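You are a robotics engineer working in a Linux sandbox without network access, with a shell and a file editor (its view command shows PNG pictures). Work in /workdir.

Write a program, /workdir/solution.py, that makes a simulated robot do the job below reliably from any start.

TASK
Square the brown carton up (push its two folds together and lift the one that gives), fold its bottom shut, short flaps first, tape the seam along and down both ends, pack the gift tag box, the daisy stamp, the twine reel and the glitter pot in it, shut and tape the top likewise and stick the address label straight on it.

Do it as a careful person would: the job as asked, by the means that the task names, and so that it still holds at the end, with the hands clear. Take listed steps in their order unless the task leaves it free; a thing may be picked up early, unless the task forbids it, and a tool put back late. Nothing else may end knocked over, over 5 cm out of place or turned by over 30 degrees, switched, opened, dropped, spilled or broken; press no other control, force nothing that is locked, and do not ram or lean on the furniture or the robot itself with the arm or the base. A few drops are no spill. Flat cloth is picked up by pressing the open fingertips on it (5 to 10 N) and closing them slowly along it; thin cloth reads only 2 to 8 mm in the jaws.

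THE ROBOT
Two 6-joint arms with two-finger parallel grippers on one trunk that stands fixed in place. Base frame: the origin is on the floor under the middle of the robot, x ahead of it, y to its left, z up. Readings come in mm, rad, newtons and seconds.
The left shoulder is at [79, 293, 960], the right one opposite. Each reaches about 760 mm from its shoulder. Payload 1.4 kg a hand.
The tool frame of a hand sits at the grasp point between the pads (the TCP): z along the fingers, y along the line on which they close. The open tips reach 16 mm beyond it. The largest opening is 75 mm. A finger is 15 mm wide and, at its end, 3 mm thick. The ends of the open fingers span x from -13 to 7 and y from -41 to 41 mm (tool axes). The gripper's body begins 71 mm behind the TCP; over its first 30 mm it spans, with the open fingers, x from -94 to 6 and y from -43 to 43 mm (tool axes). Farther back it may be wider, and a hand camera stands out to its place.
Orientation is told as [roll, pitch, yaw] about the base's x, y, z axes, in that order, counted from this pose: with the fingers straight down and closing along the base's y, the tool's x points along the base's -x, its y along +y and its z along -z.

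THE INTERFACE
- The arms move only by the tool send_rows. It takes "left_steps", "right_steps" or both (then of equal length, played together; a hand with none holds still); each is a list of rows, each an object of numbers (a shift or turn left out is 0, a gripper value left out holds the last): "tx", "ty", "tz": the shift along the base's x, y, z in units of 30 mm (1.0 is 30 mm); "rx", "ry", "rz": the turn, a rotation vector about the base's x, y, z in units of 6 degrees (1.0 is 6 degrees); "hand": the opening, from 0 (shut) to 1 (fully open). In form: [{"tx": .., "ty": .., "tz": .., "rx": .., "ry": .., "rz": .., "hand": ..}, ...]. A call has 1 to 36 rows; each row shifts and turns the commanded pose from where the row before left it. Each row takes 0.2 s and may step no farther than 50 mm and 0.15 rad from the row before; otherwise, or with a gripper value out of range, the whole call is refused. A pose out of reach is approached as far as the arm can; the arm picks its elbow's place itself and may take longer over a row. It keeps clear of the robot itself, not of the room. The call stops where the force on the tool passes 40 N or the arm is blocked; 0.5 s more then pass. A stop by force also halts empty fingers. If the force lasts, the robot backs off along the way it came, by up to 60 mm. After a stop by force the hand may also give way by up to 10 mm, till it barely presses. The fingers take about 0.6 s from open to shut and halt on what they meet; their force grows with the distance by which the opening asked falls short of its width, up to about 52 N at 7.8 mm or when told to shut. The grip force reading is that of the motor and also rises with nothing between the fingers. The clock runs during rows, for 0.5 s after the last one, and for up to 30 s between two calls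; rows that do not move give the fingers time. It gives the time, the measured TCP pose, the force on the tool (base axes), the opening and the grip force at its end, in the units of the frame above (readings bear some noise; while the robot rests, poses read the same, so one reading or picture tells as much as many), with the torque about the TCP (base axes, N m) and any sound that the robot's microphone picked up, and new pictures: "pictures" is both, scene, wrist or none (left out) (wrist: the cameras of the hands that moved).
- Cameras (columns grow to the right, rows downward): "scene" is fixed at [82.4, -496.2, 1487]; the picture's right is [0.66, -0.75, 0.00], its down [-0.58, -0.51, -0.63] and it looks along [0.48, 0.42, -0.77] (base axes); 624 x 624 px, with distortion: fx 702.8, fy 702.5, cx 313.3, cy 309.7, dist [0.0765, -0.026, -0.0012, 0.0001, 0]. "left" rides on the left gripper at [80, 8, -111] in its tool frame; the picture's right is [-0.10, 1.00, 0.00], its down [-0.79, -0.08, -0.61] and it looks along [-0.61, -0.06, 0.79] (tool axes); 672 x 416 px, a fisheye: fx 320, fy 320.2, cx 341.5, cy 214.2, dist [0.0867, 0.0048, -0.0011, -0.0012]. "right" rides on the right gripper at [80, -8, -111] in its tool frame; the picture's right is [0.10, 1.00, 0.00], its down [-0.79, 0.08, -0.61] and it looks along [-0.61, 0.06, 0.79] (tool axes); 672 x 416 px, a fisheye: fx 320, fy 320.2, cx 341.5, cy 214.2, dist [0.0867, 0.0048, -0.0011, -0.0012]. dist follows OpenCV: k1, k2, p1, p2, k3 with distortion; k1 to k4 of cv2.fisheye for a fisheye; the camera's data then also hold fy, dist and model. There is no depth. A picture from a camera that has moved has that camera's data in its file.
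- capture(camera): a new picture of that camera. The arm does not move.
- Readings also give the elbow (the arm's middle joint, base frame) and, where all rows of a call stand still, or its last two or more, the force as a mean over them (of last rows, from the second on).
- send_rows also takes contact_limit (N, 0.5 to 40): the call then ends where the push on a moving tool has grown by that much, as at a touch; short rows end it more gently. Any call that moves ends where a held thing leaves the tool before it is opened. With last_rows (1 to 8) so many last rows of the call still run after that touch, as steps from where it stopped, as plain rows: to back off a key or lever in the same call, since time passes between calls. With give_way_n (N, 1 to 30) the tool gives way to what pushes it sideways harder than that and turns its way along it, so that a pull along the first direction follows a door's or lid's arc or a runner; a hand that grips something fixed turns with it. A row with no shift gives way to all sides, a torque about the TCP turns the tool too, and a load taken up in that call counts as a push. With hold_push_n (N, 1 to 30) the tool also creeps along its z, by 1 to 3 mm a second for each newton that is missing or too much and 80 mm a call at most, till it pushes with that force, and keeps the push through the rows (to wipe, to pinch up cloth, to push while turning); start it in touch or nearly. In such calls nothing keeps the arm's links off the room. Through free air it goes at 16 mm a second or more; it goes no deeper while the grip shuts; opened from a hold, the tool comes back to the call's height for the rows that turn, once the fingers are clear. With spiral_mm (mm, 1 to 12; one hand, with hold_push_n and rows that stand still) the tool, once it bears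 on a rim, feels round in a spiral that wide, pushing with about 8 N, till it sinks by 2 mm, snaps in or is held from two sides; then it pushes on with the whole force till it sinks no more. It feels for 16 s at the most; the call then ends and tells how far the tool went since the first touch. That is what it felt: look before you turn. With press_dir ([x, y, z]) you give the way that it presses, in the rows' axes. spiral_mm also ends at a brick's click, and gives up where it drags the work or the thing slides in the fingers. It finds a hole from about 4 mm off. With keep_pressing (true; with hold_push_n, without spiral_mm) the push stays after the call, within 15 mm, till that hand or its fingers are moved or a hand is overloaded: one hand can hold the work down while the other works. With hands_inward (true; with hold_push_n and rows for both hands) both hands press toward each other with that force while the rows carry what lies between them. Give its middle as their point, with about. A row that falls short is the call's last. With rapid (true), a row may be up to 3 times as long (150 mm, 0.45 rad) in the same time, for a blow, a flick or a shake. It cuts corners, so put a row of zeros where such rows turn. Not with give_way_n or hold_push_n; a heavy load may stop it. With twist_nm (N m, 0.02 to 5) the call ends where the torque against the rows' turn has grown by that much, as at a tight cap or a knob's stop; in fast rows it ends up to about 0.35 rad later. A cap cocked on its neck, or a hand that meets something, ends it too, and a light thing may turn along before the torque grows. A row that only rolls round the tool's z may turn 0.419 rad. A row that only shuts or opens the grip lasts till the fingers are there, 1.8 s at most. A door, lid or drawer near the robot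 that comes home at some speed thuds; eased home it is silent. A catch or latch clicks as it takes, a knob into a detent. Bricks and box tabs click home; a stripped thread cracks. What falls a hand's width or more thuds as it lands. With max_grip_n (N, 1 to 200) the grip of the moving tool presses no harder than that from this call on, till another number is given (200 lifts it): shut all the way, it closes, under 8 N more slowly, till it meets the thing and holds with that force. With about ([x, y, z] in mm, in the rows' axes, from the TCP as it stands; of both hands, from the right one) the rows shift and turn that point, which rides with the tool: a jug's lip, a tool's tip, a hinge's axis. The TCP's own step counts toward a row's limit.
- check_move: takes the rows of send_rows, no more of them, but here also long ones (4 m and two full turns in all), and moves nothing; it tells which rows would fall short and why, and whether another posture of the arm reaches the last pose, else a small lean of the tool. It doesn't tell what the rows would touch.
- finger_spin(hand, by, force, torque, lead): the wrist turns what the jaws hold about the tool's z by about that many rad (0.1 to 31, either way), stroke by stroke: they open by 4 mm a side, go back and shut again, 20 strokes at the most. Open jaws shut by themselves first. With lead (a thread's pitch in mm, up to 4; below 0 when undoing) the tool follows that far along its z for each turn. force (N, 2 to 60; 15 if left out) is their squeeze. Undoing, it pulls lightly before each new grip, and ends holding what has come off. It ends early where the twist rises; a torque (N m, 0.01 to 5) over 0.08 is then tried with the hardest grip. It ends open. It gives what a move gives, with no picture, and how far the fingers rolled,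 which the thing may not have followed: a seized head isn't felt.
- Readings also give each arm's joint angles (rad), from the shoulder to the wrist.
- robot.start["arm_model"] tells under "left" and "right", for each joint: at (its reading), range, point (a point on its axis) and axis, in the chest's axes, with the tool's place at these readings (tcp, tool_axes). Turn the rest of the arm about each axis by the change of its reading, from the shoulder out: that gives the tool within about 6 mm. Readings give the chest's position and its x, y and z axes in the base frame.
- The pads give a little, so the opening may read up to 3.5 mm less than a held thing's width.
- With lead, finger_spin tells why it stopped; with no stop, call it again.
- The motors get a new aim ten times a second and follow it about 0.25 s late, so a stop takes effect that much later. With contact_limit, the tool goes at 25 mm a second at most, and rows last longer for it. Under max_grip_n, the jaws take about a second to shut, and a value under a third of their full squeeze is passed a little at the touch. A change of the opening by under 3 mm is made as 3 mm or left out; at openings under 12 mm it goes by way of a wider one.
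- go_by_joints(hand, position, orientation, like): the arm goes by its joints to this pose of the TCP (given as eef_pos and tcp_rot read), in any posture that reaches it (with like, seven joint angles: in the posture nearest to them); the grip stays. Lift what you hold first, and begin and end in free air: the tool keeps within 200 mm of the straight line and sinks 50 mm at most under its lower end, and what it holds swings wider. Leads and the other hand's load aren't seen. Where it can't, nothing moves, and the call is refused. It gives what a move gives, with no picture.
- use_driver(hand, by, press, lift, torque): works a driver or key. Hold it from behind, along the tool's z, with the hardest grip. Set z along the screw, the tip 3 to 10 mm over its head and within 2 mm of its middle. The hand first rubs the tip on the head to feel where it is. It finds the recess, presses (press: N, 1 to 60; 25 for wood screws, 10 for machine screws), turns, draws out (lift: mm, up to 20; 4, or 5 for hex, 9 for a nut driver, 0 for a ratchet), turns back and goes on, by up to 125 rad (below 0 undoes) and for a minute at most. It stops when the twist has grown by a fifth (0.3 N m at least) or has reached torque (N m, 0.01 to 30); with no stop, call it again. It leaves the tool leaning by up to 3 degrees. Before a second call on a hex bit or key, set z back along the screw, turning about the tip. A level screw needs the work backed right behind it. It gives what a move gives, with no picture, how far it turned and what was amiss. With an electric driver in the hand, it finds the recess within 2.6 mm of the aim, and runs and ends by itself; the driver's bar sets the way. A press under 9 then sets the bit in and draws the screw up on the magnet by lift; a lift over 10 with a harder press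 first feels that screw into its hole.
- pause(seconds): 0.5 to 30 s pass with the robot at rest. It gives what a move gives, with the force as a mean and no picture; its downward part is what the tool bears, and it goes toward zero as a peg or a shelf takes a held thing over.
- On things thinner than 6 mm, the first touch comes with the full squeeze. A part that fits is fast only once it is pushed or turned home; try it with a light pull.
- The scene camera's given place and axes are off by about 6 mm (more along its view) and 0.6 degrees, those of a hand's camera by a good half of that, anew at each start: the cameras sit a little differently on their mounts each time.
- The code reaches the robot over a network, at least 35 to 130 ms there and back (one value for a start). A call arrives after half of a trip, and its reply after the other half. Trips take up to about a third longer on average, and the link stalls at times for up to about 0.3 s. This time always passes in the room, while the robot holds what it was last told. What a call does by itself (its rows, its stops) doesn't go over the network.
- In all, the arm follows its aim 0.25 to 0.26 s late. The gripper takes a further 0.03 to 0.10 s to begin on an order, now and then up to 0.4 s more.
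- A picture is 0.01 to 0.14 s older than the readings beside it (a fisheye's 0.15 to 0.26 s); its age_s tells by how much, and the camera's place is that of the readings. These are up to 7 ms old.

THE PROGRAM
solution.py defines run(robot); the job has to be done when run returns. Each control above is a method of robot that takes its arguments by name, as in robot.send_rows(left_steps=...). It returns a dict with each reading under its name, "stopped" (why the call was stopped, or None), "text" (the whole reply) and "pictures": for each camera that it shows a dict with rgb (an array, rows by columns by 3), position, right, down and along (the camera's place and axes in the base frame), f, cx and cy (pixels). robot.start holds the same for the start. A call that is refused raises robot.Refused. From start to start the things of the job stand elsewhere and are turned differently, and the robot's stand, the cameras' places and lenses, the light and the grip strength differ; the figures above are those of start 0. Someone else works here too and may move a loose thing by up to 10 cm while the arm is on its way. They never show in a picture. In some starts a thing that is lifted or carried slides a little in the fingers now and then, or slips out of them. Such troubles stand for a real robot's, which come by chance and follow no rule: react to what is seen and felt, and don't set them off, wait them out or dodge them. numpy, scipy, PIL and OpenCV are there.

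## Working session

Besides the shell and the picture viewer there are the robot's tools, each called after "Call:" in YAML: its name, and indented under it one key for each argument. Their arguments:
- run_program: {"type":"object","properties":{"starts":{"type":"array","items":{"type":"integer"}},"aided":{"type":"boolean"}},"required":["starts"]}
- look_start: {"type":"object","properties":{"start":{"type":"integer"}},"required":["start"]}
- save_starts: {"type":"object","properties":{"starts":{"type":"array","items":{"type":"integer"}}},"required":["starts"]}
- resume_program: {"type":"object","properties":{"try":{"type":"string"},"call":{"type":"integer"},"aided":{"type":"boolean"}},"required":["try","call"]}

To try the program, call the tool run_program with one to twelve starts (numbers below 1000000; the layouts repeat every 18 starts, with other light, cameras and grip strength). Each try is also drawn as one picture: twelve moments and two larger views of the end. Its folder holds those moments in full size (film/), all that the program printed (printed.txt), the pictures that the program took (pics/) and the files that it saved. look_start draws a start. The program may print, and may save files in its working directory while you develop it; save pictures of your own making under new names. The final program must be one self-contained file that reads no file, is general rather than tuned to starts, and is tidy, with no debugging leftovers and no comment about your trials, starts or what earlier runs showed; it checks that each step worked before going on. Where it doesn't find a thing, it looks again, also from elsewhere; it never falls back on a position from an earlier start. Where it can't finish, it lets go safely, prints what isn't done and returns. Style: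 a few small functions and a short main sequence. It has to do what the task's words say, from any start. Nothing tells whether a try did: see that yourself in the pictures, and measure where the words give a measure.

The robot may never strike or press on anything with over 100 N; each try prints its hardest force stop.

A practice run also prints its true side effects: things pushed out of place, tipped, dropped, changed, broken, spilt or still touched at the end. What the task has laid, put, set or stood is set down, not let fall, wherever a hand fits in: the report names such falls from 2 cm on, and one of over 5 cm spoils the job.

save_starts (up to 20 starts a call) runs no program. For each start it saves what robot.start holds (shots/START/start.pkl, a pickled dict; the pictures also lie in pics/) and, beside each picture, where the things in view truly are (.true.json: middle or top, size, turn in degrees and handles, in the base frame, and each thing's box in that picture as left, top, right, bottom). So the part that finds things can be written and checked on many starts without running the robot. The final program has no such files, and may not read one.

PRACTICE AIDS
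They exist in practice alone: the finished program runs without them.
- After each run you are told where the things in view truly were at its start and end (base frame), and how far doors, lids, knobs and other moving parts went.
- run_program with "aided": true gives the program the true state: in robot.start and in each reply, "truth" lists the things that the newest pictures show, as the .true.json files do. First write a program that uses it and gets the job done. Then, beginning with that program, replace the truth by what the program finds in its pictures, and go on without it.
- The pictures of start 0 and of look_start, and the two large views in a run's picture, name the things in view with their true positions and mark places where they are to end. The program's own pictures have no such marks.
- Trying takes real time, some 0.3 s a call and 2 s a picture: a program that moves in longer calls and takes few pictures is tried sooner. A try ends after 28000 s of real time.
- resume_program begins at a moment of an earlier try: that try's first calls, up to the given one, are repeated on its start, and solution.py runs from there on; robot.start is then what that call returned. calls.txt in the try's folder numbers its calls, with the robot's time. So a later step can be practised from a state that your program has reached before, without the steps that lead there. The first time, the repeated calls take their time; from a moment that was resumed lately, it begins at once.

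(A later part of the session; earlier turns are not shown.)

```bash
cd /workdir; cat src/c_rig.py src/d_mat.py src/e_cal.py
```

```text
# ---------------------------------------------------------------- moving

def row(A, B, opening):
    step = [*(B[:3, 3] - A[:3, 3]) / 30, *np.degrees(rotvec(B[:3, :3] @ A[:3, :3].T)) / 6, opening]
    return dict(zip(("tx", "ty", "tz", "rx", "ry", "rz", "hand"), map(float, step)))


def with_push(goal):
    return goal if isinstance(goal, tuple) else (goal, np.zeros(3))


class Rig:
    """The robot with both arms, and what it knows of the room."""

    def __init__(self, robot):
        self.robot = robot
        self.left, self.right = self.arms = Arm("left"), Arm("right")
        self.mat = self.scene_camera = self.carton = None
        self.or_else = []  # Other ways in which the carton may have come to lie.
        self.places, self.homes, self.packed, self.sounds = {}, {}, {}, ""
        self.least, self.gains = -2.5, 1
        self.take(robot.start)

    def take(self, reply):
        self.reply = reply
        self.sounds += "".join(line for line in reply["text"].splitlines() if line.startswith("heard:"))
        for arm in self.arms:
            arm.read(reply)

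    def expect(self, fact, otherwise):
        if not fact:
            raise Trouble(otherwise)

    def adopt(self, arm, merit, mark, path):
        """The path of a plan, if it leaves room enough."""
        note("plan", arm.side, round(merit, 1), round(mark, 1))
        if mark < self.least:
            raise Trouble(f"the {arm.side} hand cannot get at its work")
        return path

    def choose(self, arm, paths, things, opening, cost=0, but=()):
        return self.adopt(arm, *best(arm, paths, self.fixtures(*things, but=but), opening, cost))

    def either(self, plans):
        """The arm that has the better plan, and its path."""
        arm = max(plans, key=lambda arm: plans[arm][0])
        return arm, self.adopt(arm, *plans[arm])

    def play(self, tracks, **options):
        """Sends poses, one a row, for one or both arms. Returns why it was stopped, if it was."""
        aims = {arm: [arm.aim] for arm in tracks}
        for poses in zip(*tracks.values()):
            n = int(np.max([gap(aims[arm][-1], T) / vec(48, 8.3) for arm, T in zip(tracks, poses)])) + 1
            for arm, T in zip(tracks, poses):
                aims[arm] += list(slide(aims[arm][-1], T, np.arange(1, n + 1) / n))
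        for first in range(0, len(aims[arm]) - 1, 36):
            parts = {arm: aims[arm][first:first + 37] for arm in tracks}
            rows = {arm.side + "_steps": [row(A, B, arm.opening) for A, B in zip(part, part[1:])] for arm, part in parts.items()}
            self.take(self.robot.send_rows(**rows, **options))
            short = re.search(r"out of reach.*?row (\d+)", self.reply["text"])
            for arm, part in parts.items():
                arm.aim = part[int(short[1]) - 1 if short else -1]
            if self.reply["stopped"]:
                note("STOPPED", self.reply["stopped"])
                for arm in self.arms:
                    arm.push = np.zeros(3)
                    arm.accept()
                    arm.aim = arm.reading
                return self.reply["stopped"]
            if short:
                note("STOPPED", "short", [gap(arm.aim, aims[arm][-1]) for arm in tracks])
                return None if all(within(arm.aim, aims[arm][-1], 35, 12) for arm in tracks) else "out of reach"
        return None

    def follow(self, paths, speed=30, **options):
        """Moves arms through true poses, each alone or with the force to push with, at speed mm a row."""
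        tracks = {arm: [] for arm in paths}
        for goals in zip(*[map(with_push, path) for path in paths.values()]):
            far = np.max([(*gap(arm.goal, T), np.linalg.norm(push - arm.push)) for arm, (T, push) in zip(paths, goals)], axis=0)
            n = int(max(far[0] / speed, far[1] / min(speed / 3, 6.5), far[2] / 3)) + 1
            for arm, (T, push) in zip(paths, goals):
                start, before = arm.goal, arm.push
                tracks[arm] += [arm.command(between(start, T, k / n), before + (push - before) * k / n) for k in range(1, n + 1)]
        return self.play(tracks, **options)

    def go(self, paths, speed=30, **options):
        """Like follow, where a stop means that something went wrong."""
        stopped = self.follow(paths, speed, **options)
        self.expect(not stopped, f"a hand was stopped: {stopped}")

    def move(self, goals, speed=30, within=None):
        """Moves hands through free air, and goes on correcting till they are within so many mm."""
        for _ in range(4):
            self.go({arm: [T] for arm, T in goals.items()}, speed)
            for arm in goals:
                arm.accept()
            if not within or all(gap(arm.goal, T)[0] < within for arm, T in goals.items()):
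                break

    def work(self, paths, speed=10, within=5, most=7, helper=None, across=False):
        """Follows paths of (pose, push) against a resistance. Each push but the helper's is mended by up to so many newtons
        as its hand lags, or as it lags across the push."""
        extras = {arm: np.zeros(3) for arm in paths}
        for goals in zip(*paths.values()):
            for attempt in range(3):
                stopped = self.follow({arm: [(T, push + extras[arm])] for arm, (T, push) in zip(paths, goals)}, speed)
                self.expect(attempt < 2 or not stopped, f"a hand was stopped at work: {stopped}")
                lags = {arm: arm.lag(unit(push) if across else 0 * push) for arm, (_, push) in zip(paths, goals) if arm is not helper}
                for arm, (_, more) in lags.items():
                    extra = extras[arm] + (0.5 if across else 0.8) * more
                    extras[arm] = extra / max(np.linalg.norm(extra) / most, 1) * (not stopped)
                if not stopped and all(np.linalg.norm(short) < within for short, _ in lags.values()):
                    break
            brief(self, *[x for arm in paths for x in (arm.side[0], arm.lag()[0], arm.push)])

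    def other(self, arm):
        return self.arms[arm is self.left]

    def fixtures(self, *things, but=()):
        """The blocks of the room, with these further ones."""
        return [part for name, T in self.places.items() if name not in but for part in blocks_of(name, T)] + list(things)

    def around(self, arm, *things):
        """All that an arm has to keep clear of on its way: the room, the carton, the other arm and these blocks."""
        return self.fixtures(*arm_blocks(self.other(arm)), *(self.carton.blocks() if self.carton else ()), *things)

    def travel(self, arm, goal, things=(), speed=40, within=None):
        """Takes a hand to a pose by a clear way."""
        q, path = arm.joints(arm.goal)[0], []
        for via in route(arm, goal, self.around(arm, *things)):
            count = int(np.abs(via - q).max() / 0.04) + 1
            poses = arm.frames(q + (via - q) * np.linspace(0, 1, count + 1)[1:, None])[-1]
            for T, following in zip(poses, [*poses[1:], None]):
                far = following is None or gap(path[-1] if path else arm.goal, following) / vec(speed, 6.5)
                if np.max(far) >= 1:
                    path.append(T)
            q, path = via, path + path[-1:]
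        self.go({arm: path}, speed)
        arm.accept()
        if within and gap(arm.goal, goal)[0] > within:
            self.move({arm: goal}, within=within)

    def grip(self, openings, rows=3, **options):
        for arm, opening in openings.items():
            arm.opening = opening
        self.play({arm: [arm.aim] * rows for arm in openings}, **options)

    def wait(self, seconds):
        self.take(self.robot.pause(seconds=seconds))

    def park(self, *arms):
        self.move({arm: pose((270, -arm.sign * 300, 1010), turn(Y, -15) @ DOWN) for arm in arms}, speed=45)

    def rest(self, *arms):
        """Takes hands out of the way: to a clear place on their own side, where they hide the least from the scene camera."""
        outs = np.arange(125, -21, -5)
        watched = apply(self.mat, [*itertools.product(range(-230, 91, 80), range(-380, 381, 40), (0, 170))])
        for arm in arms:
            poses = pose(arm.base, turn(Z, -arm.sign * outs)) @ pose((220, 0, 70), turn(Y, -20) @ DOWN)
            rooms = room_left(arm, arm.joints(poses)[0], self.around(arm))
            hides = vec(*[hidden(self.scene_camera[:3, 3], watched, arm_blocks(arm, T, 1)).mean() for T in poses])
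            goal = poses[np.argmax(np.minimum(rooms, 30) - 30 * ndimage.maximum_filter1d(hides, 3) - np.abs(outs - 65 - 25 * arm.sign) / 50)]
            if not within(arm.goal, goal, 30, 10):
                self.travel(arm, goal)

    def look(self, arm=None):
        """A picture of the scene camera or of a hand's camera, with the arms marked in it."""
        if arm is None:
            view = View(self.robot.capture(camera="scene")["pictures"]["scene"], self.scene_camera, self.gains)
        else:
            self.wait(0.5)
            view = View(self.robot.capture(camera=arm.side)["pictures"][arm.side], gains=arm.gains)
            view.T = arm.camera(view, arm.reading)
        for each in self.arms:
            centres, radii = balls(each, each.joints(each.now())[0], each.width / 75)
            apart = np.linalg.norm(centres - view.T[:3, 3], axis=1) > 3 * radii + 45
            view.cover(centres[apart], radii[apart] + (1 if each is arm else 5))
        return view


class Rehearsal(Rig):
    """A copy of the rig that only imagines its moves, and keeps the worst mark of its plans."""

    def __init__(self, rig, least):
        vars(self).update(copy.deepcopy({**vars(rig), "robot": None, "reply": None}), least=least, worst=99)

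    def adopt(self, arm, merit, mark, path):
        self.worst = min(self.worst, mark)
        return super().adopt(arm, merit, mark, path)

    def follow(self, paths, *_, **__):
        for arm, path in paths.items():
            arm.goal = with_push(path[-1])[0]

    def move(self, goals, *_, **__):
        self.follow({arm: [T] for arm, T in goals.items()})

    def travel(self, arm, goal, things=(), **_):
        route(arm, goal, self.around(arm, *things))
        arm.goal = goal

    def skip(self, *_, **__):
        pass

    work = follow
    play = wait = expect = skip


def rehearsed(rig, options, step, enough=1.5):
    """The first of the options with which a step goes well in thought, or else the one with which it goes best."""
    least, chosen = rig.least + 1, None
    for option in options:
        trial = Rehearsal(rig, least)
        try:
            step(trial, option)
        except Trouble:
            continue
        least, chosen = trial.worst, option
        if least > enough:
            break
    if chosen is None:
        raise Trouble("there is no place where the hands can do the work")
    note("rehearsed", step.__name__, [k for k, option in enumerate(options) if option is chosen], round(least, 1))
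    return chosen


# ---------------------------------------------------------------- the cutting mat as a measuring target

MAT = vec(200, 230)
GRID = 20.0
CELLS = GRID * vec(*itertools.product(range(-2, 3), repeat=2))
MAT_COLOUR = vec(83, 130, 108)


def hsv(rgb):
    """Hue in degrees, saturation and value from 0 to 1."""
    return cv2.split(cv2.cvtColor(cv2.GaussianBlur(rgb, (3, 3), 0).astype(np.float32) / 255, cv2.COLOR_RGB2HSV))


def green(view):
    h, s, v = hsv(view.rgb)
    return ((h > 115) & (h < 178) & (s > 0.17) & (v > 0.08)).astype(np.float32)


def balance(views):
    """The gains for red, green and blue that give the mat its usual colour in a camera's pictures."""
    return MAT_COLOUR / np.median(np.concatenate([view.rgb[green(view) > 0] for view in views] + [[MAT_COLOUR]]), axis=0)


def grid_marks(view, mat, reach):
    """Where the mat's lines show: points on them, their normals, and the pixels at which they were found."""
    nx, ny = np.round(MAT / GRID - 1, 1)
    xs, ys = GRID * np.arange(-nx, nx + 0.1), GRID * np.arange(-ny, ny + 0.1)
    points = [(x, y + GRID / 2, 0) for x in xs for y in ys[:-1]]
    normals = [X] * len(points)
    points += [(x + GRID / 2, y, 0) for x in xs[:-1] for y in ys]
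    normals += [Y] * (len(points) - len(normals))
    points, normals = np.array(points), np.array(normals)
    across = np.arange(-reach - 3, reach + 3.01, 0.5)
    along = np.cross(Z, normals)[:, None, None] * np.linspace(-6, 6, 9)[:, None]
    patch = apply(mat, points[:, None, None] + normals[:, None, None] * across[:, None, None] + along)
    clear = view.sample(green(view), patch).mean((1, 2)) > 0.97
    light = np.log(view.sample(view.rgb.astype(np.float32).sum(2), patch).mean(2) + 1)
    light = cv2.GaussianBlur(light, (0, 0), 1.2, sigmaY=0.01)
    ridge = light[:, 6:-6] - (light[:, :-12] + light[:, 12:]) / 2
    top = np.clip(ridge.argmax(1), 1, ridge.shape[1] - 2)
    a, b, c = (ridge[np.arange(len(top)), top + k] for k in (-1, 0, 1))
    offset = across[6:-6][top] + 0.25 * (a - c) / np.minimum(a - 2 * b + c, -1e-6)
    found, beside = (view.project(apply(mat, points + normals * (offset[:, None] + k))) for k in (0, GRID))
    good = clear & (b > 0.02) & (b >= a) & (b >= c) & (np.linalg.norm(found - beside, axis=1) > 7)
    return apply(mat, points[good]), normals[good] @ mat[:3, :3].T, found[good]


def line_errors(view, T, points, normals, pixels):
    """Pixel distances of found marks from the lines on which they belong."""
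    at = view.project(points, T)
    tangent = unit(view.project(points + np.cross(Z, normals), T) - at + 1e-9)
    return (pixels - at)[:, 0] * tangent[:, 1] - (pixels - at)[:, 1] * tangent[:, 0]


def lock_on_grid(view, mat, reaches=(7, 4, 3)):
    """Moves the view's camera till the grid fits. Returns the marks that fit."""
    for reach in reaches:
        marks = grid_marks(view, mat, reach)
        if len(marks[0]) < 25:
            return None

        def errors(six):
            return np.r_[line_errors(view, view.T @ nudge(six), *marks), six[:3] / 40, six[3:] * 10]

        fit = least_squares(errors, np.zeros(6), loss="cauchy", f_scale=reach / 6, x_scale=[1, 1, 1, 0.003, 0.003, 0.003])
        view.T = view.T @ nudge(fit.x)
    good = np.abs(fit.fun[:-6]) < 1.0
    return [part[good] for part in marks] if good.sum() >= 25 and good.mean() > 0.7 else None


def find_mat(view):
    """The mat's pose, with x pointing away from the robot. Corrects the view's camera by the grid."""
    xs, ys = np.arange(0, 1100, 2.0), np.arange(-700, 800, 2.0)
    seen = view.rectify(green(view), pose((0, 0, TABLE)), xs, ys) > 0.5
    seen = cv2.morphologyEx(seen.astype(np.uint8), cv2.MORPH_OPEN, np.ones((3, 3)))
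    rows, cols = np.nonzero(seen)
    if len(rows) < 3000:
        return None
    points = np.column_stack([xs[cols], ys[rows]])[::3]
    best = 0, None
    for degrees in np.arange(-70, 70, 0.5):
        R = turn(Z, degrees)[:2, :2]
        score, middle = 0, []
        for values, half in zip((points @ R).T, MAT.astype(int)):
            counts = np.bincount((values + 1500).astype(int), minlength=3000).astype(float)
            rise = np.convolve(counts, np.r_[np.ones(6), -2 * np.ones(6)], "same")
            fall = np.convolve(counts, np.r_[-2 * np.ones(6), np.ones(6)], "same")
            both = rise[:-2 * half] + fall[2 * half:] + 0.1 * (counts.cumsum()[2 * half:] - counts.cumsum()[:-2 * half])
            score += both.max()
            middle.append(both.argmax() + half - 1500)
        if score > best[0]:
            best = score, flat_pose(*R @ middle, degrees)
    mat = best[1]
    if not lock_on_grid(view, mat):
        return None
    slip = view.told @ inv(view.T)
    yaw = flat_pose(0, 0, heading(slip), 0)
    moved = np.mean([apply(slip, p) - apply(yaw, p) for p in (mat[:3, 3], view.T[:3, 3])], axis=0)
    back = pose(moved * (1, 1, 0), yaw[:3, :3])
    view.T = back @ view.T
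    return back @ mat


def tan(view):
    h, s, v = hsv(view.rgb)
    return ((h > 15) & (h < 55) & (s > 0.2) & (v > 0.15)).astype(np.float32)


def mat_map(view, mat):
    """The table seen from above, 2 mm a pixel: 1 on the bare mat, -1 off it, 0 where unknown."""
    span = np.arange(-500, 500, 2.0)
    chart = view.rectify(green(view) - tan(view), mat, span, span)
    chart[np.abs(span) > MAT[1]] = -1
    chart[:, np.abs(span) > MAT[0]] = -1
    return chart


def catch_grid(view, mat, doubt):
    """Tries tilts, turns and heights of the camera till the mat's lines fall on one lattice, and shifts that onto the grid."""
    light = np.log(view.rgb.astype(np.float32).sum(2) + 1)
    ridge = cv2.GaussianBlur(light, (0, 0), 0.8) - cv2.GaussianBlur(light, (0, 0), 2.5)
    T = inv(mat) @ view.T
    rows, cols = np.nonzero((ridge > 0.012) & (cv2.erode(green(view), np.ones((11, 11))) > 0))
    if len(rows) < 300:
        return False
    rays = view.rays(np.column_stack([cols, rows])) @ mat[:3, :3]
    rays = rays[-rays[:, 2] > T[2, 3] / 520]
    rays = rays[::len(rays) // 700 + 1].astype(np.float32)
    tilts, best = np.arange(-doubt, doubt + 0.1), (-1,)
    trials = [(turn(Z, yaw), T[2, 3] + lift) for yaw in tilts[::2] for lift in range(-21, 22, 7)]
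    spread = np.float32([R[:2, :2] * height * 2 * np.pi / GRID for R, height in trials])
    for R in (turn(X, a) @ turn(Y, b) for a in tilts for b in tilts):
        d = rays @ R.T.astype(np.float32)
        phase = spread @ (d[:, :2] / -d[:, 2:]).T
        waves = np.cos(phase).sum(2) + 1j * np.sin(phase).sum(2)
        k = np.abs(waves).sum(1).argmax()
        if np.abs(waves[k]).sum() > best[0]:
            best = np.abs(waves[k]).sum(), trials[k][0] @ R, trials[k][1], np.angle(waves[k])
    _, R, height, phase = best
    place = T[:2, 3] + wrap(MAT - phase * GRID / (2 * np.pi) - T[:2, 3], GRID)
    view.T = mat @ pose((*place, height), R @ T[:3, :3])
    return True


def outline_scores(view, mat, chart):
    """How well the bare part of the mat fits the chart, for each shift of the camera by whole cells."""
    kind = (green(view) - tan(view))[2::4, 2::4]
    rows, cols = np.nonzero(kind)
    hits = apply(inv(mat), view.at_height(np.column_stack([cols, rows]) * 4 + 2, TABLE))[:, :2]
    return vec(*[ndimage.map_coordinates(chart, ((hits + shift + 500) / 2).T[::-1], order=0) @ kind[rows, cols] for shift in CELLS])


def lock_hand_view(view, mat):
    """Finds a hand camera's true pose from the mat's lines, but for a shift by whole cells. Tells whether they fit."""
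    marks = catch_grid(view, mat, 8) and lock_on_grid(view, mat, (5, 3, 3))
    return marks and len(marks[0]) > 60 and line_errors(view, view.T, *marks).std() < 0.33


def survey_poses(rig, arm, mount):
    """Hand poses of varied posture from which the camera sees the bare part of the mat."""
    poses = []
    for tilt, swing, roll, height in ((5, 0, 0, 270), (10, 25, 55, 250), (25, -10, 85, 300), (0, -25, 30, 230),
                                      (30, 0, -10, 330), (5, -25, -55, 250), (20, 15, -85, 290), (0, 25, -30, 230)):
        options = []
        for more in range(0, 50, 5):
            for spot in ((60, 0), (60, 100), (60, -100), (0, 0), (0, 130), (0, -130), (-80, 130), (-80, -130)):
                target = apply(rig.mat, (*spot, 0))
                R = turn(Z, arm.bearing(target)) @ turn(Y, -tilt - more) @ turn(X, swing) @ turn(Z, roll) @ DOWN
                look = R @ mount[:3, :3] @ unit(vec(0, -0.3, 1))
                T = pose(target + look * height / max(-look[2], 0.5) * -1 - R @ mount[:3, 3], R)
                if arm.margin(T) > 0.12 and T[2, 3] > TABLE + 110 and apply(inv(rig.mat), T[:3, 3])[0] < 60 and T[0, 3] > 220:
                    options.append((more + np.hypot(spot[0] - 60, spot[1]) / 8, T))
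        if options:
            poses.append(min(options, key=lambda option: option[0])[1])
    return poses


def fit_errors(arm, shots, level_mm):
    """Fits the arm's errors to the places of its camera, which are sure to so many mm in the level. Returns the shots that agree."""
    def misses(x):
        pairs = [(view.T, arm.camera(view, reading, x * SPREAD)) for view, reading in shots]
        return np.reshape([np.r_[(B - A)[:3, 3] / (level_mm, level_mm, 0.6), rotvec((inv(A) @ B)[:3, :3]) / 0.002] for A, B in pairs], (-1, 6))

    x = np.zeros(len(SPREAD))
    for loss in ("soft_l1", "linear"):
        x = least_squares(lambda x: np.r_[misses(x).ravel(), x], x, loss=loss, max_nfev=25).x
        shots = [shot for shot, miss in zip(shots, misses(x)) if np.linalg.norm(miss) < 7]
    arm.errors = x * SPREAD
    return shots


def fit_arm(arm, shots, mat, chart):
    """Fits the arm's errors to its pictures of the mat, whose cells are told apart by all of them together. Returns how many agree."""
    shots = fit_errors(arm, [(view, reading) for view, reading in shots if lock_hand_view(view, mat)], 30)
    if not shots:
        return 0
    offs = vec(*[(view.T - arm.camera(view, reading))[:3, 3] @ mat[:3, :2] for view, reading in shots])
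    common = np.angle(np.exp(2j * np.pi * offs / GRID).sum(0)) * GRID / (2 * np.pi)
    for (view, _), cells in zip(shots, np.round((common - offs) / GRID)):
        view.T = pose(mat[:3, :2] @ cells * GRID) @ view.T
    scores = sum(outline_scores(view, mat, chart) for view, _ in shots)
    note("cells", CELLS[scores.argmax()], np.sort(scores)[-3:] - scores.max())
    for view, _ in shots:
        view.T = pose(mat[:3, :2] @ CELLS[scores.argmax()]) @ view.T
    return len(fit_errors(arm, shots, 0.6))


def calibrate(rig):
    """Measures the scene camera and both arms against the mat."""
    rig.park(*rig.arms)
    rig.gains = 1
    scene = rig.look()
    rig.gains = balance([scene])
    scene.tint(rig.gains)
    rig.mat = find_mat(scene)
    rig.expect(rig.mat is not None, "the cutting mat was not found")
    rig.scene_camera = scene.T
    chart = mat_map(scene, rig.mat)
    for arm in rig.arms:
        arm.gains = 1
        mount = inv(arm.reading) @ rig.look(arm).told
        shots = []
        for T in survey_poses(rig, arm, mount):
            rig.follow({arm: [T]}, speed=45)
            arm.accept()
            shots.append((rig.look(arm), arm.reading))
        arm.gains = balance([view for view, _ in shots])
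        for view, _ in shots:
            view.tint(arm.gains)
        agree = fit_arm(arm, shots, rig.mat, chart)
        note(arm.side, len(shots), agree, np.degrees(arm.errors[:6]), arm.errors[6:9], arm.errors[12:15])
        rig.expect(agree >= 4, f"the {arm.side} arm could not be measured against the mat")
        rig.park(arm)
```

```bash
cd /workdir; cat src/e_find.py src/f_a_model.py src/f_b_see.py
```

```text
# ---------------------------------------------------------------- finding things by their colours and shapes

def box(x0, x1, y0, y1):
    return vec([x0, y0], [x1, y0], [x1, y1], [x0, y1])


def disc(radius, at=(0, 0)):
    return at + radius * turn(Z, np.arange(0, 360, 10))[:, :2, 0]


def coloured(view, hues=(0, 360), saturations=(0, 1), values=(0, 1), gaps=1):
    """The pixels of a colour, with gaps of so many pixels closed."""
    h, s, v = hsv(view.rgb)
    mask = ((h - hues[0]) % 360 <= hues[1] - hues[0]) & (s >= saturations[0]) & (s <= saturations[1]) & (v >= values[0]) & (v <= values[1])
    return cv2.morphologyEx(np.uint8(mask), cv2.MORPH_CLOSE, cv2.getStructuringElement(cv2.MORPH_ELLIPSE, (int(gaps) | 1,) * 2)) > 0


def darker(view, reach):
    """The pixels that are much darker than most within so many pixels."""
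    light = view.rgb.max(2)
    return light < 0.75 * cv2.medianBlur(light, 2 * int(reach / 2) + 3)


def layers_of(name, view, scale):
    """A thing as layers from the bottom up, each (the pixels of its colour if it has one, bottom, top, outline). Scale is in pixels a mm."""
    if name == "gun":
        blue, orange = coloured(view, (195, 290), (0.1, 1), (0.12, 1)), coloured(view, (12, 45), (0.55, 1), (0.25, 1))
        return [(blue, 14, 14, box(-153, -20, -28, -4)), (orange, -24, 24, disc(54, (37, 12))), (blue, 27, 27, disc(37, (37, 12)))]
    if name == "feeder":
        return [(coloured(view, saturations=(0, 0.5), values=(0, 0.4)), -70, -5, box(-30, 82, -55, 55)), *layers_of("label", view, scale)]
    if name == "label":
        return [(coloured(view, saturations=(0, 0.2), values=(0.55, 1), gaps=12 * scale), 0, 0, box(-57, 57, -38, 38))]
    if name == "tray":
        return [(tan(view) + green(view) == 0, 6, 6, box(-90, 90, -90, 90))]
    if name == "gift tag box":
        return [(coloured(view, (165, 200), (0.22, 1), (0.12, 1), 16 * scale), 0, 28, box(-35, 35, -22.5, 22.5))]
    if name == "daisy stamp":
        return [(coloured(view, (15, 55), (0.2, 0.7), (0.36, 1)), 4, 25, box(-25, 25, -18, 18)), (coloured(view, (-60, 90), values=(0, 0.38)), 25, 25, disc(12))]
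    if name == "twine reel":
        return [(coloured(view, (-25, 14), (0.45, 1), (0.1, 1)), 2, 32, disc(18.5)), (None, 33, 34, disc(22)), (darker(view, 20 * scale), 34, 34, disc(4.8))]
    return [(coloured(view, (30, 60), (0.62, 1), (0.2, 1)), 0, 23, disc(19)), (coloured(view, (0, 360), (0, 0.25), (0, 0.4), 9 * scale), 23, 34, disc(20))]


def stamps_of(parts, size, rim):
    """Patterns for layers, each given as polygons and hiding those after it: positive inside it, negative on a rim around it."""
    ring, drawn, stamps = cv2.getStructuringElement(cv2.MORPH_ELLIPSE, (2 * rim + 1,) * 2), np.zeros((size, size), np.uint8), []
    for polygons in parts:
        above = drawn.copy()
        for polygon in polygons:
            cv2.fillPoly(drawn, [np.int32(16 * polygon)], 1, shift=4)
        shape = np.float32(drawn - above)
        inner, outer = shape - 0.7 * cv2.erode(shape, ring), cv2.dilate(shape, ring) - shape
        stamps.append((inner / (inner.sum() + 1) - outer / (outer.sum() + 1)) * np.sqrt(inner.sum()))
    return stamps


def match(view, name, guess, reach, angles, step, rim=8):
    """The pose near a guess in which a thing fits a picture best, and how well it fits where it is not hidden: 1 is perfect."""
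    eye = apply(inv(guess), view.T[:3, 3])
    layers = layers_of(name, view, view.focal[0] / np.linalg.norm(eye))[::-1]
    level = layers[0][2]
    slices = [[eye[:2] + (outline @ turn(Z, angle)[:2, :2].T - eye[:2]) * ((eye[2] - level) / (eye[2] - np.linspace(bottom, top, 12)))[:, None, None]
               for _, bottom, top, outline in layers] for angle in angles]
    size = int((max(np.abs(part).max() for parts in slices for part in parts) + rim) / step) + 1
    span = step * np.arange(-size - int(reach / step), size + int(reach / step) + 1)
    telling = [k for k, layer in enumerate(layers) if layer[0] is not None]
    charts = np.array([view.rectify((2 * layers[k][0].astype(np.float32) - 1) * view.clear, guess @ pose(level * Z), span, span) for k in telling])
    stamps = np.array([stamps_of([part / step + size for part in parts], 2 * size + 1, int(rim / step)) for parts in slices])[:, telling]
    scores = np.array([sum(cv2.matchTemplate(*pair, cv2.TM_CCORR) for pair in zip(charts, each)) / np.abs(each).sum() for each in stamps])
    scores -= np.abs(angles)[:, None, None] / 3000
    top = np.unravel_index(scores.argmax(), scores.shape)
    nearby = tuple(slice(max(i - 3, 0), i + 4) for i in top)
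    k, row, column = np.array(ndimage.center_of_mass(np.maximum(scores[nearby] - scores[top] + 0.02, 0))) + [part.start for part in nearby]
    products = stamps[top[0]] * charts[:, top[1]:top[1] + 2 * size + 1, top[2]:top[2] + 2 * size + 1]
    shown = np.abs(products[-1]).sum() >= 0.25 * np.abs(stamps[top[0], -1]).sum()
    place = guess @ flat_pose(span[size] + step * column, span[size] + step * row, np.interp(k, range(len(angles)), angles), 0)
    return place, shown * products.sum() / max(np.abs(products).sum(), 0.6 * np.abs(stamps[top[0]]).sum())


def spot(view, name, guess, reach=150):
    """Searches a picture for a thing, first widely and then finely. If it fits badly, the picture is tried lighter and darker."""
    widest, fits = {"twine reel": 0, "glitter pot": 0, "gift tag box": 90, "daisy stamp": 90}.get(name, 40), []
    for gain in (1, 1.55, 0.75):
        shown = copy.copy(view)
        shown.tint(gain)
        place, _ = match(shown, name, guess, reach, np.arange(-widest, widest + 1, 5), 2)
        fits.append(match(shown, "label" if name == "feeder" else name, place, 8, np.arange(-6, 7) if widest else [0], 0.8))
        if fits[-1][1] > 0.62:
            break
    return max(fits, key=lambda fit: fit[1])


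def find_leaflet(view, mat):
    """The frame of the leaning leaflet, at its lower edge."""
    xs, ys = np.arange(90, 300, 2.0), np.arange(-120, 160, 5.0)
    white = view.rectify(coloured(view, saturations=(0, 0.22), values=(0.4, 1)).astype(np.float32), mat, xs, ys)
    edge = xs[np.argmax(cv2.blur(white, (5, 1)) > 0.7, axis=1)] - 3
    slope, place = stats.siegelslopes(edge, ys)
    return mat @ flat_pose(place, 0, -np.degrees(np.arctan(slope)), 0) @ pose(-10 * X, turn(Y, 42))


def find(rig, name, arm=None, reach=150):
    """Looks for a thing near where it was thought to be, with the scene camera or a hand's. Tells whether it was seen."""
    if rig.robot is None:
        return True
    view = rig.look(arm)
    place, score = spot(view, name, rig.places[name], reach)
    noted(rig, name, view, place, score)
    seen = score > (0.38 if within(place, rig.places[name], 22, 10) else 0.48)
    if seen:
        rig.places[name] = place
    return seen


def reach_for(rig, arm, name, way_to, opening):
    """Brings the open hand over a thing, looks from there and follows it if it has been moved. Returns the way down to it."""
    rig.grip({arm: opening})
    for again in range(4):
        place = rig.places[name]
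        way = way_to(place)
        rig.travel(arm, way[0], within=2)
        high = apply(way[0], (80, 0, -111))[2] > TABLE + 120
        if not (high and find(rig, name, arm, 110) or find(rig, name) or again):
            rig.rest(arm)
            seek(rig, name)
        elif within(place, rig.places[name], 10, 8):
            return rig.places[name] @ inv(place) @ way
    raise Trouble(f"the {name} does not stay in one place")


def set_free(rig, arm, opening, away):
    """Opens the hand on a thing that it has set down, notes its place and draws back."""
    name, place = arm.load, arm.goal @ inv(arm.grip)
    arm.unload()
    rig.go({arm: [arm.goal]})
    rig.grip({arm: opening}, max_grip_n=200)
    rig.move({arm: away}, speed=15, within=6)
    rig.places[name] = flat_pose(*place[:2, 3], heading(place), TABLE + (29 if name == "gun" else 2))


def put_back(rig, arm):
    """Sets the thing in a hand down where it was taken."""
    rig.travel(arm, above(arm, arm.taken_at, 30), speed=25)
    rig.move({arm: arm.taken_at}, speed=6)
    set_free(rig, arm, min(arm.width / 75 + 0.35, 1), above(arm, arm.taken_at, 50))


# ---------------------------------------------------------------- the carton

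HALF = vec(78.5, 108.5, 51)
BOARD, FLAP, SLOT, TOP = 3.5, 76.0, 6.0, 53.0
FLAT, OPENED = -86.5, -48.5
UNSQUARED = (FLAT, -77, -67, -57.5, OPENED, -40)
PANELS = list(itertools.product(("short", "long"), (1, -1)))


class Carton:
    """The opened carton. Its frame sits in the middle: x across the seam, y along it, z to the end that is worked on."""

    def __init__(self, T, shear=0.0, folds=None):
        self.T, self.shear = T, shear
        self.folds = folds or {(kind, side, end): 0.0 for kind, side in PANELS for end in (1, -1)}

    def moved(self, T=None, shear=None):
        return Carton(self.T if T is None else T, self.shear if shear is None else shear, dict(self.folds))

    def stands(self):
        return abs(self.T[2, 2]) > 0.5

    def wall(self, kind, side):
        """A wall's frame: x along it, y out of its outer face, z to the end that is worked on."""
        slant = turn(Z, self.shear)
        if kind == "short":
            return self.T @ pose(side * (HALF[1] - BOARD / 2) * Y, slant @ turn(Z, 90 - 90 * side))
        return self.T @ pose(slant @ X * side * (HALF[0] - BOARD / 2), turn(Z, -90 * side))

    def flap(self, kind, side, angle=None, end=1):
        """A flap's frame: x along its crease, y out of its outer face, z to its free edge."""
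        crease = pose((HALF[2] - 4 * (kind == "short")) * Z, turn(X, self.folds[kind, side, end] if angle is None else angle))
        return self.wall(kind, side) @ pose(R=turn(Y, 90 - 90 * end)) @ crease

    def blocks(self, but=()):
        parts = []
        for kind, side in PANELS:
            wall = vec(HALF[0], BOARD / 2, HALF[2] - 4) if kind == "short" else vec(HALF[1], BOARD / 2, HALF[2])
            parts.append(block(self.wall(kind, side), -wall, wall))
            parts += [block(self.flap(kind, side, end=end), (SLOT - wall[0], -BOARD / 2, 0), (wall[0] - SLOT, BOARD / 2, FLAP))
                      for end in (1, -1) if (kind, side, end) not in but]
        return parts


def lying(front, shear):
    """The carton on its side, given the place of the wall that lies on the mat."""
    return Carton(front @ pose(BOARD / 2 * Z, turn(Y, -90)) @ pose(turn(Z, shear) @ X * (HALF[0] - BOARD / 2)), shear)


def underside(carton):
    """The place of the wall on which a lying carton rests."""
    return carton.T @ inv(lying(np.eye(4), carton.shear).T)


# ---------------------------------------------------------------- seeing the carton

def hidden(eye, points, blocks):
    """Whether the line from the eye to each point passes through a block."""
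    found = np.zeros(len(points), bool)
    for T, half in blocks:
        start = apply(T, eye)
        ends = (np.stack([-half, half])[:, None] - start) / (apply(T, points) - start + 1e-9)
        found |= ends.min(0).max(1) < np.minimum(ends.max(0).min(1), 1)
    return found


def outline(view, blocks):
    """Points on the visible rims of blocks: each one's block, its place in that block, the way out of it, and whether only the room lies beyond."""
    eye, marks = view.T[:3, 3], []
    for k, (T, half) in enumerate(blocks):
        for axis, signs in itertools.product(np.nonzero(half > 10)[0], ((1, 1), (1, -1), (-1, 1), (-1, -1))):
            corner = np.insert(signs, axis, 0)
            if (corner * apply(T, eye) > half).sum() == 1:
                for local in corner * half + np.arange(4 - half[axis], half[axis] - 3, 7)[:, None] * np.eye(3)[axis]:
                    out = unit(np.cross(T[axis, :3], apply(inv(T), local) - eye))
                    marks.append((k, local, out * np.sign(out @ (corner @ T[:3, :3]))))
    owners, places, outs = map(np.array, zip(*marks))
    points = on_blocks(blocks, owners, places)
    seen = ~hidden(eye, points + 0.3 * outs + 3 * unit(eye - points), blocks)
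    return owners[seen], places[seen], outs[seen], ~hidden(eye, 2 * (points + 2.5 * outs) - eye, blocks)[seen]


def on_blocks(blocks, owners, places):
    frames = inv(np.array([T for T, _ in blocks], float))[owners]
    return np.einsum("nij,nj->ni", frames[:, :3, :3], places) + frames[:, :3, 3]


def varied(carton, x):
    """The carton shifted by x[0:2], turned by x[2], sheared by x[3] and with its upper flaps bent by x[4:8]."""
    middle = carton.T[:3, 3]
    slant = (turn(Z, carton.shear + x[3]) - turn(Z, carton.shear)) @ X * (HALF[0] - BOARD / 2)
    other = carton.moved(pose(middle + (*x[:2], 0), turn(Z, x[2])) @ pose(-middle) @ carton.T @ pose(slant), carton.shear + x[3])
    for (kind, side), more in zip(PANELS, x[4:]):
        other.folds[kind, side, 1] += more
    return other


def search_carton(view, carton, reach, turns, shear):
    """The carton with this shear, at that place nearby where its outline lies on edges and parts brown from the rest best."""
    kind = cv2.blur((2 * tan(view) - 1) * view.clear, (3, 3))
    tones = tones_of(view)
    edges = cv2.blur(np.minimum(np.linalg.norm(cv2.morphologyEx(tones, cv2.MORPH_GRADIENT, np.ones((3, 3))), axis=2) / 0.3, 1), (5, 5)) * view.clear
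    shifts = vec(*itertools.product(*[np.arange(-reach, reach + 1, max(reach / 22, 6))] * 2, [0]))
    options = []
    for turned in turns:
        blocks = varied(carton, (0, 0, turned, shear - carton.shear)).blocks()
        owners, places, outs, outer = outline(view, blocks)
        points, outs = on_blocks(blocks, owners, places)[outer][::2] + shifts[:, None], outs[outer][::2]
        scores = (view.sample(kind, points - 5 * outs) - view.sample(kind, points + 5 * outs) + view.sample(edges, points)).mean(1)
        scores -= np.linalg.norm(shifts, axis=1) / 1000 + abs(turned) / 300
        options.append((scores.max(), (*shifts[scores.argmax(), :2], turned, shear - carton.shear)))
    return varied(carton, max(options)[1])


def find_edges(view, tones, carton, reach):
    """For the points of the outline that no arm hides: their blocks, places, ways out, the strongest edge near each, its weight, and which are outer ones."""
    blocks = carton.blocks()
    owners, places, outs, outer = outline(view, blocks)
    points, across = on_blocks(blocks, owners, places), np.arange(-reach - 1.5, reach + 1.6, 0.5)
    along = unit(np.cross(outs, points - view.T[:3, 3]))[:, None, None] * vec(-3, -1, 1, 3)[:, None]
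    patch = points[:, None, None] + outs[:, None, None] * across[:, None, None] + along
    colours = view.sample(tones, patch).mean(2)
    steps = np.linalg.norm(colours[:, 6:] - colours[:, :-6], axis=2)
    top = (steps * (1 - 0.5 * (across[3:-3] / reach) ** 2)).argmax(1)
    weights = np.clip(steps[np.arange(len(top)), top] / 0.3, 0, 1) * (top > 0) * (top < steps.shape[1] - 1)
    seen = view.sample(view.clear, patch).min((1, 2)) > 0.5
    return [part[seen] for part in (owners, places, outs, points + across[3:-3][top, None] * outs, weights, outer)]


def tones_of(view):
    """Brightness and two colour differences, in which an edge counts the same in light and in shade."""
    r, g, b = np.log(cv2.split(cv2.GaussianBlur(view.rgb.astype(np.float32), (0, 0), 0.7) + 12))
    return np.dstack([0.2 * (r + g + b), r - g, (r + g) / 2 - b])


def fit_carton(view, carton):
    """Fits the carton to the edges in a picture. Returns it, and how much of its outline was found and how much was missed."""
    x, tones = np.zeros(8), tones_of(view)
    spread = vec(20, 20, 10, 4 if carton.stands() else 0.01 + 0.5 * (carton.shear > -80), *[6 if carton.folds[kind, side, 1] < 70 else 0.01 for kind, side in PANELS])
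    for reach in (9, 7, 5, 3, 3):
        owners, places, outs, found, weights, outer = find_edges(view, tones, varied(carton, x), reach)

        def misses(x):
            return np.r_[weights * (0.6 + 0.4 * outer) * ((on_blocks(varied(carton, x).blocks(), owners, places) - found) * outs).sum(1), 2 * x / spread]

        fit = least_squares(misses, x, lambda x: np.column_stack([misses(x + 0.2 * e) for e in np.eye(8)]) / 0.2 - misses(x)[:, None] / 0.2,
                            loss="soft_l1", f_scale=0.7, x_scale=spread, max_nfev=6)
        x = fit.x
    good = (np.abs(fit.fun[:-8]) < 1.5 * weights) & (weights > 0.25)
    return varied(carton, x), good[outer].sum(), (~good)[outer].sum()


def flap_angle(view, carton, kind, side):
    """The angle of an upper flap at which the carton's edges show best."""
    tones, options = tones_of(view), []
    for angle in range(-12, 136 if kind == "short" else int(carton.folds[kind, side, 1]) + 3, 3):
        trial = carton.moved()
        trial.folds[kind, side, 1] = angle
        options.append(((find_edges(view, tones, trial, 2.5)[4] - 0.3).sum() - abs(angle - carton.folds[kind, side, 1]) / 15, angle))
    return max(options)[1]


def sight_carton(view, carton, shears=None, others=(), widths=2):
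    """The carton as a picture shows it, sought first where it was and then ever farther, also as one of the others. None, if it does not show well."""
    fits, guesses = [], [(carton, shear) for shear in shears or [carton.shear]]
    guesses += [(other, shear) for other in others for shear in (UNSQUARED if other.shear < -20 else [other.shear])]
    for reach, turns, doubt in ((18, (-6, 0, 6), 0), (114, range(-36, 37, 6), 25), (220, range(-72, 73, 9), 35))[:widths]:
        fits += [(*fit_carton(view, search_carton(view, guess, reach, turns, shear)), doubt, guess) for guess, shear in guesses if doubt or guess is carton]
        fitted, found, missed, _, guess = max(fits, key=lambda fit: fit[1] - fit[2] - fit[3] - 2 * abs(fit[0].shear - fit[4].shear))
        note("  fit", reach, [(round(f[0].shear), *f[1:3]) for f in fits])
        if found > 50 + 4 * missed:
            break
    return guess.moved(fitted.T, fitted.shear) if found > 45 + 1.4 * missed else None


def locate(rig, flaps=(), shears=None):
    """Measures where the carton is, and how these flaps stand. If an arm is in the way, the free hands go aside first."""
    if rig.robot is None:
        return
    for aside in (False, True):
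        rig.rest(*[arm for arm in rig.arms if aside and arm.taken_at is None])
        view = rig.look()
        seen = sight_carton(view, rig.carton, shears, rig.or_else, 2 + aside)
        if seen and (aside or view.sample(view.clear, apply(seen.T, HALF * vec(*itertools.product((-1, 0, 1), repeat=3)))[None]).mean() > 0.6 + 0.2 * bool(flaps)):
            break
    rig.expect(seen, "the carton is not to be seen as it should stand")
    rig.or_else = []
    for kind, side in flaps:
        seen.folds[kind, side, 1] = flap_angle(view, seen, kind, side)
    located(rig, view, seen)
    vars(rig.carton).update(vars(seen))


def glance(rig):
    """Measures the carton without moving an arm, if enough of it shows."""
    view = rig.robot and rig.look()
    seen = view and sight_carton(view, rig.carton)
    if seen:
        located(rig, view, seen)
        vars(rig.carton).update(vars(seen))


def approach(rig, plans, within_mm=2):
    """Takes hands to the first poses of their plans, and makes sure that the carton has not been moved meanwhile."""
    for arm, plan in plans.items():
        rig.travel(arm, plan[0], within=within_mm)
    seen = rig.robot and sight_carton(rig.look(), rig.carton)
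    note("approach", seen and gap(seen.T, rig.carton.T))
    rig.expect(not seen or within(seen.T, rig.carton.T, 12, 6), "the carton was moved")
```

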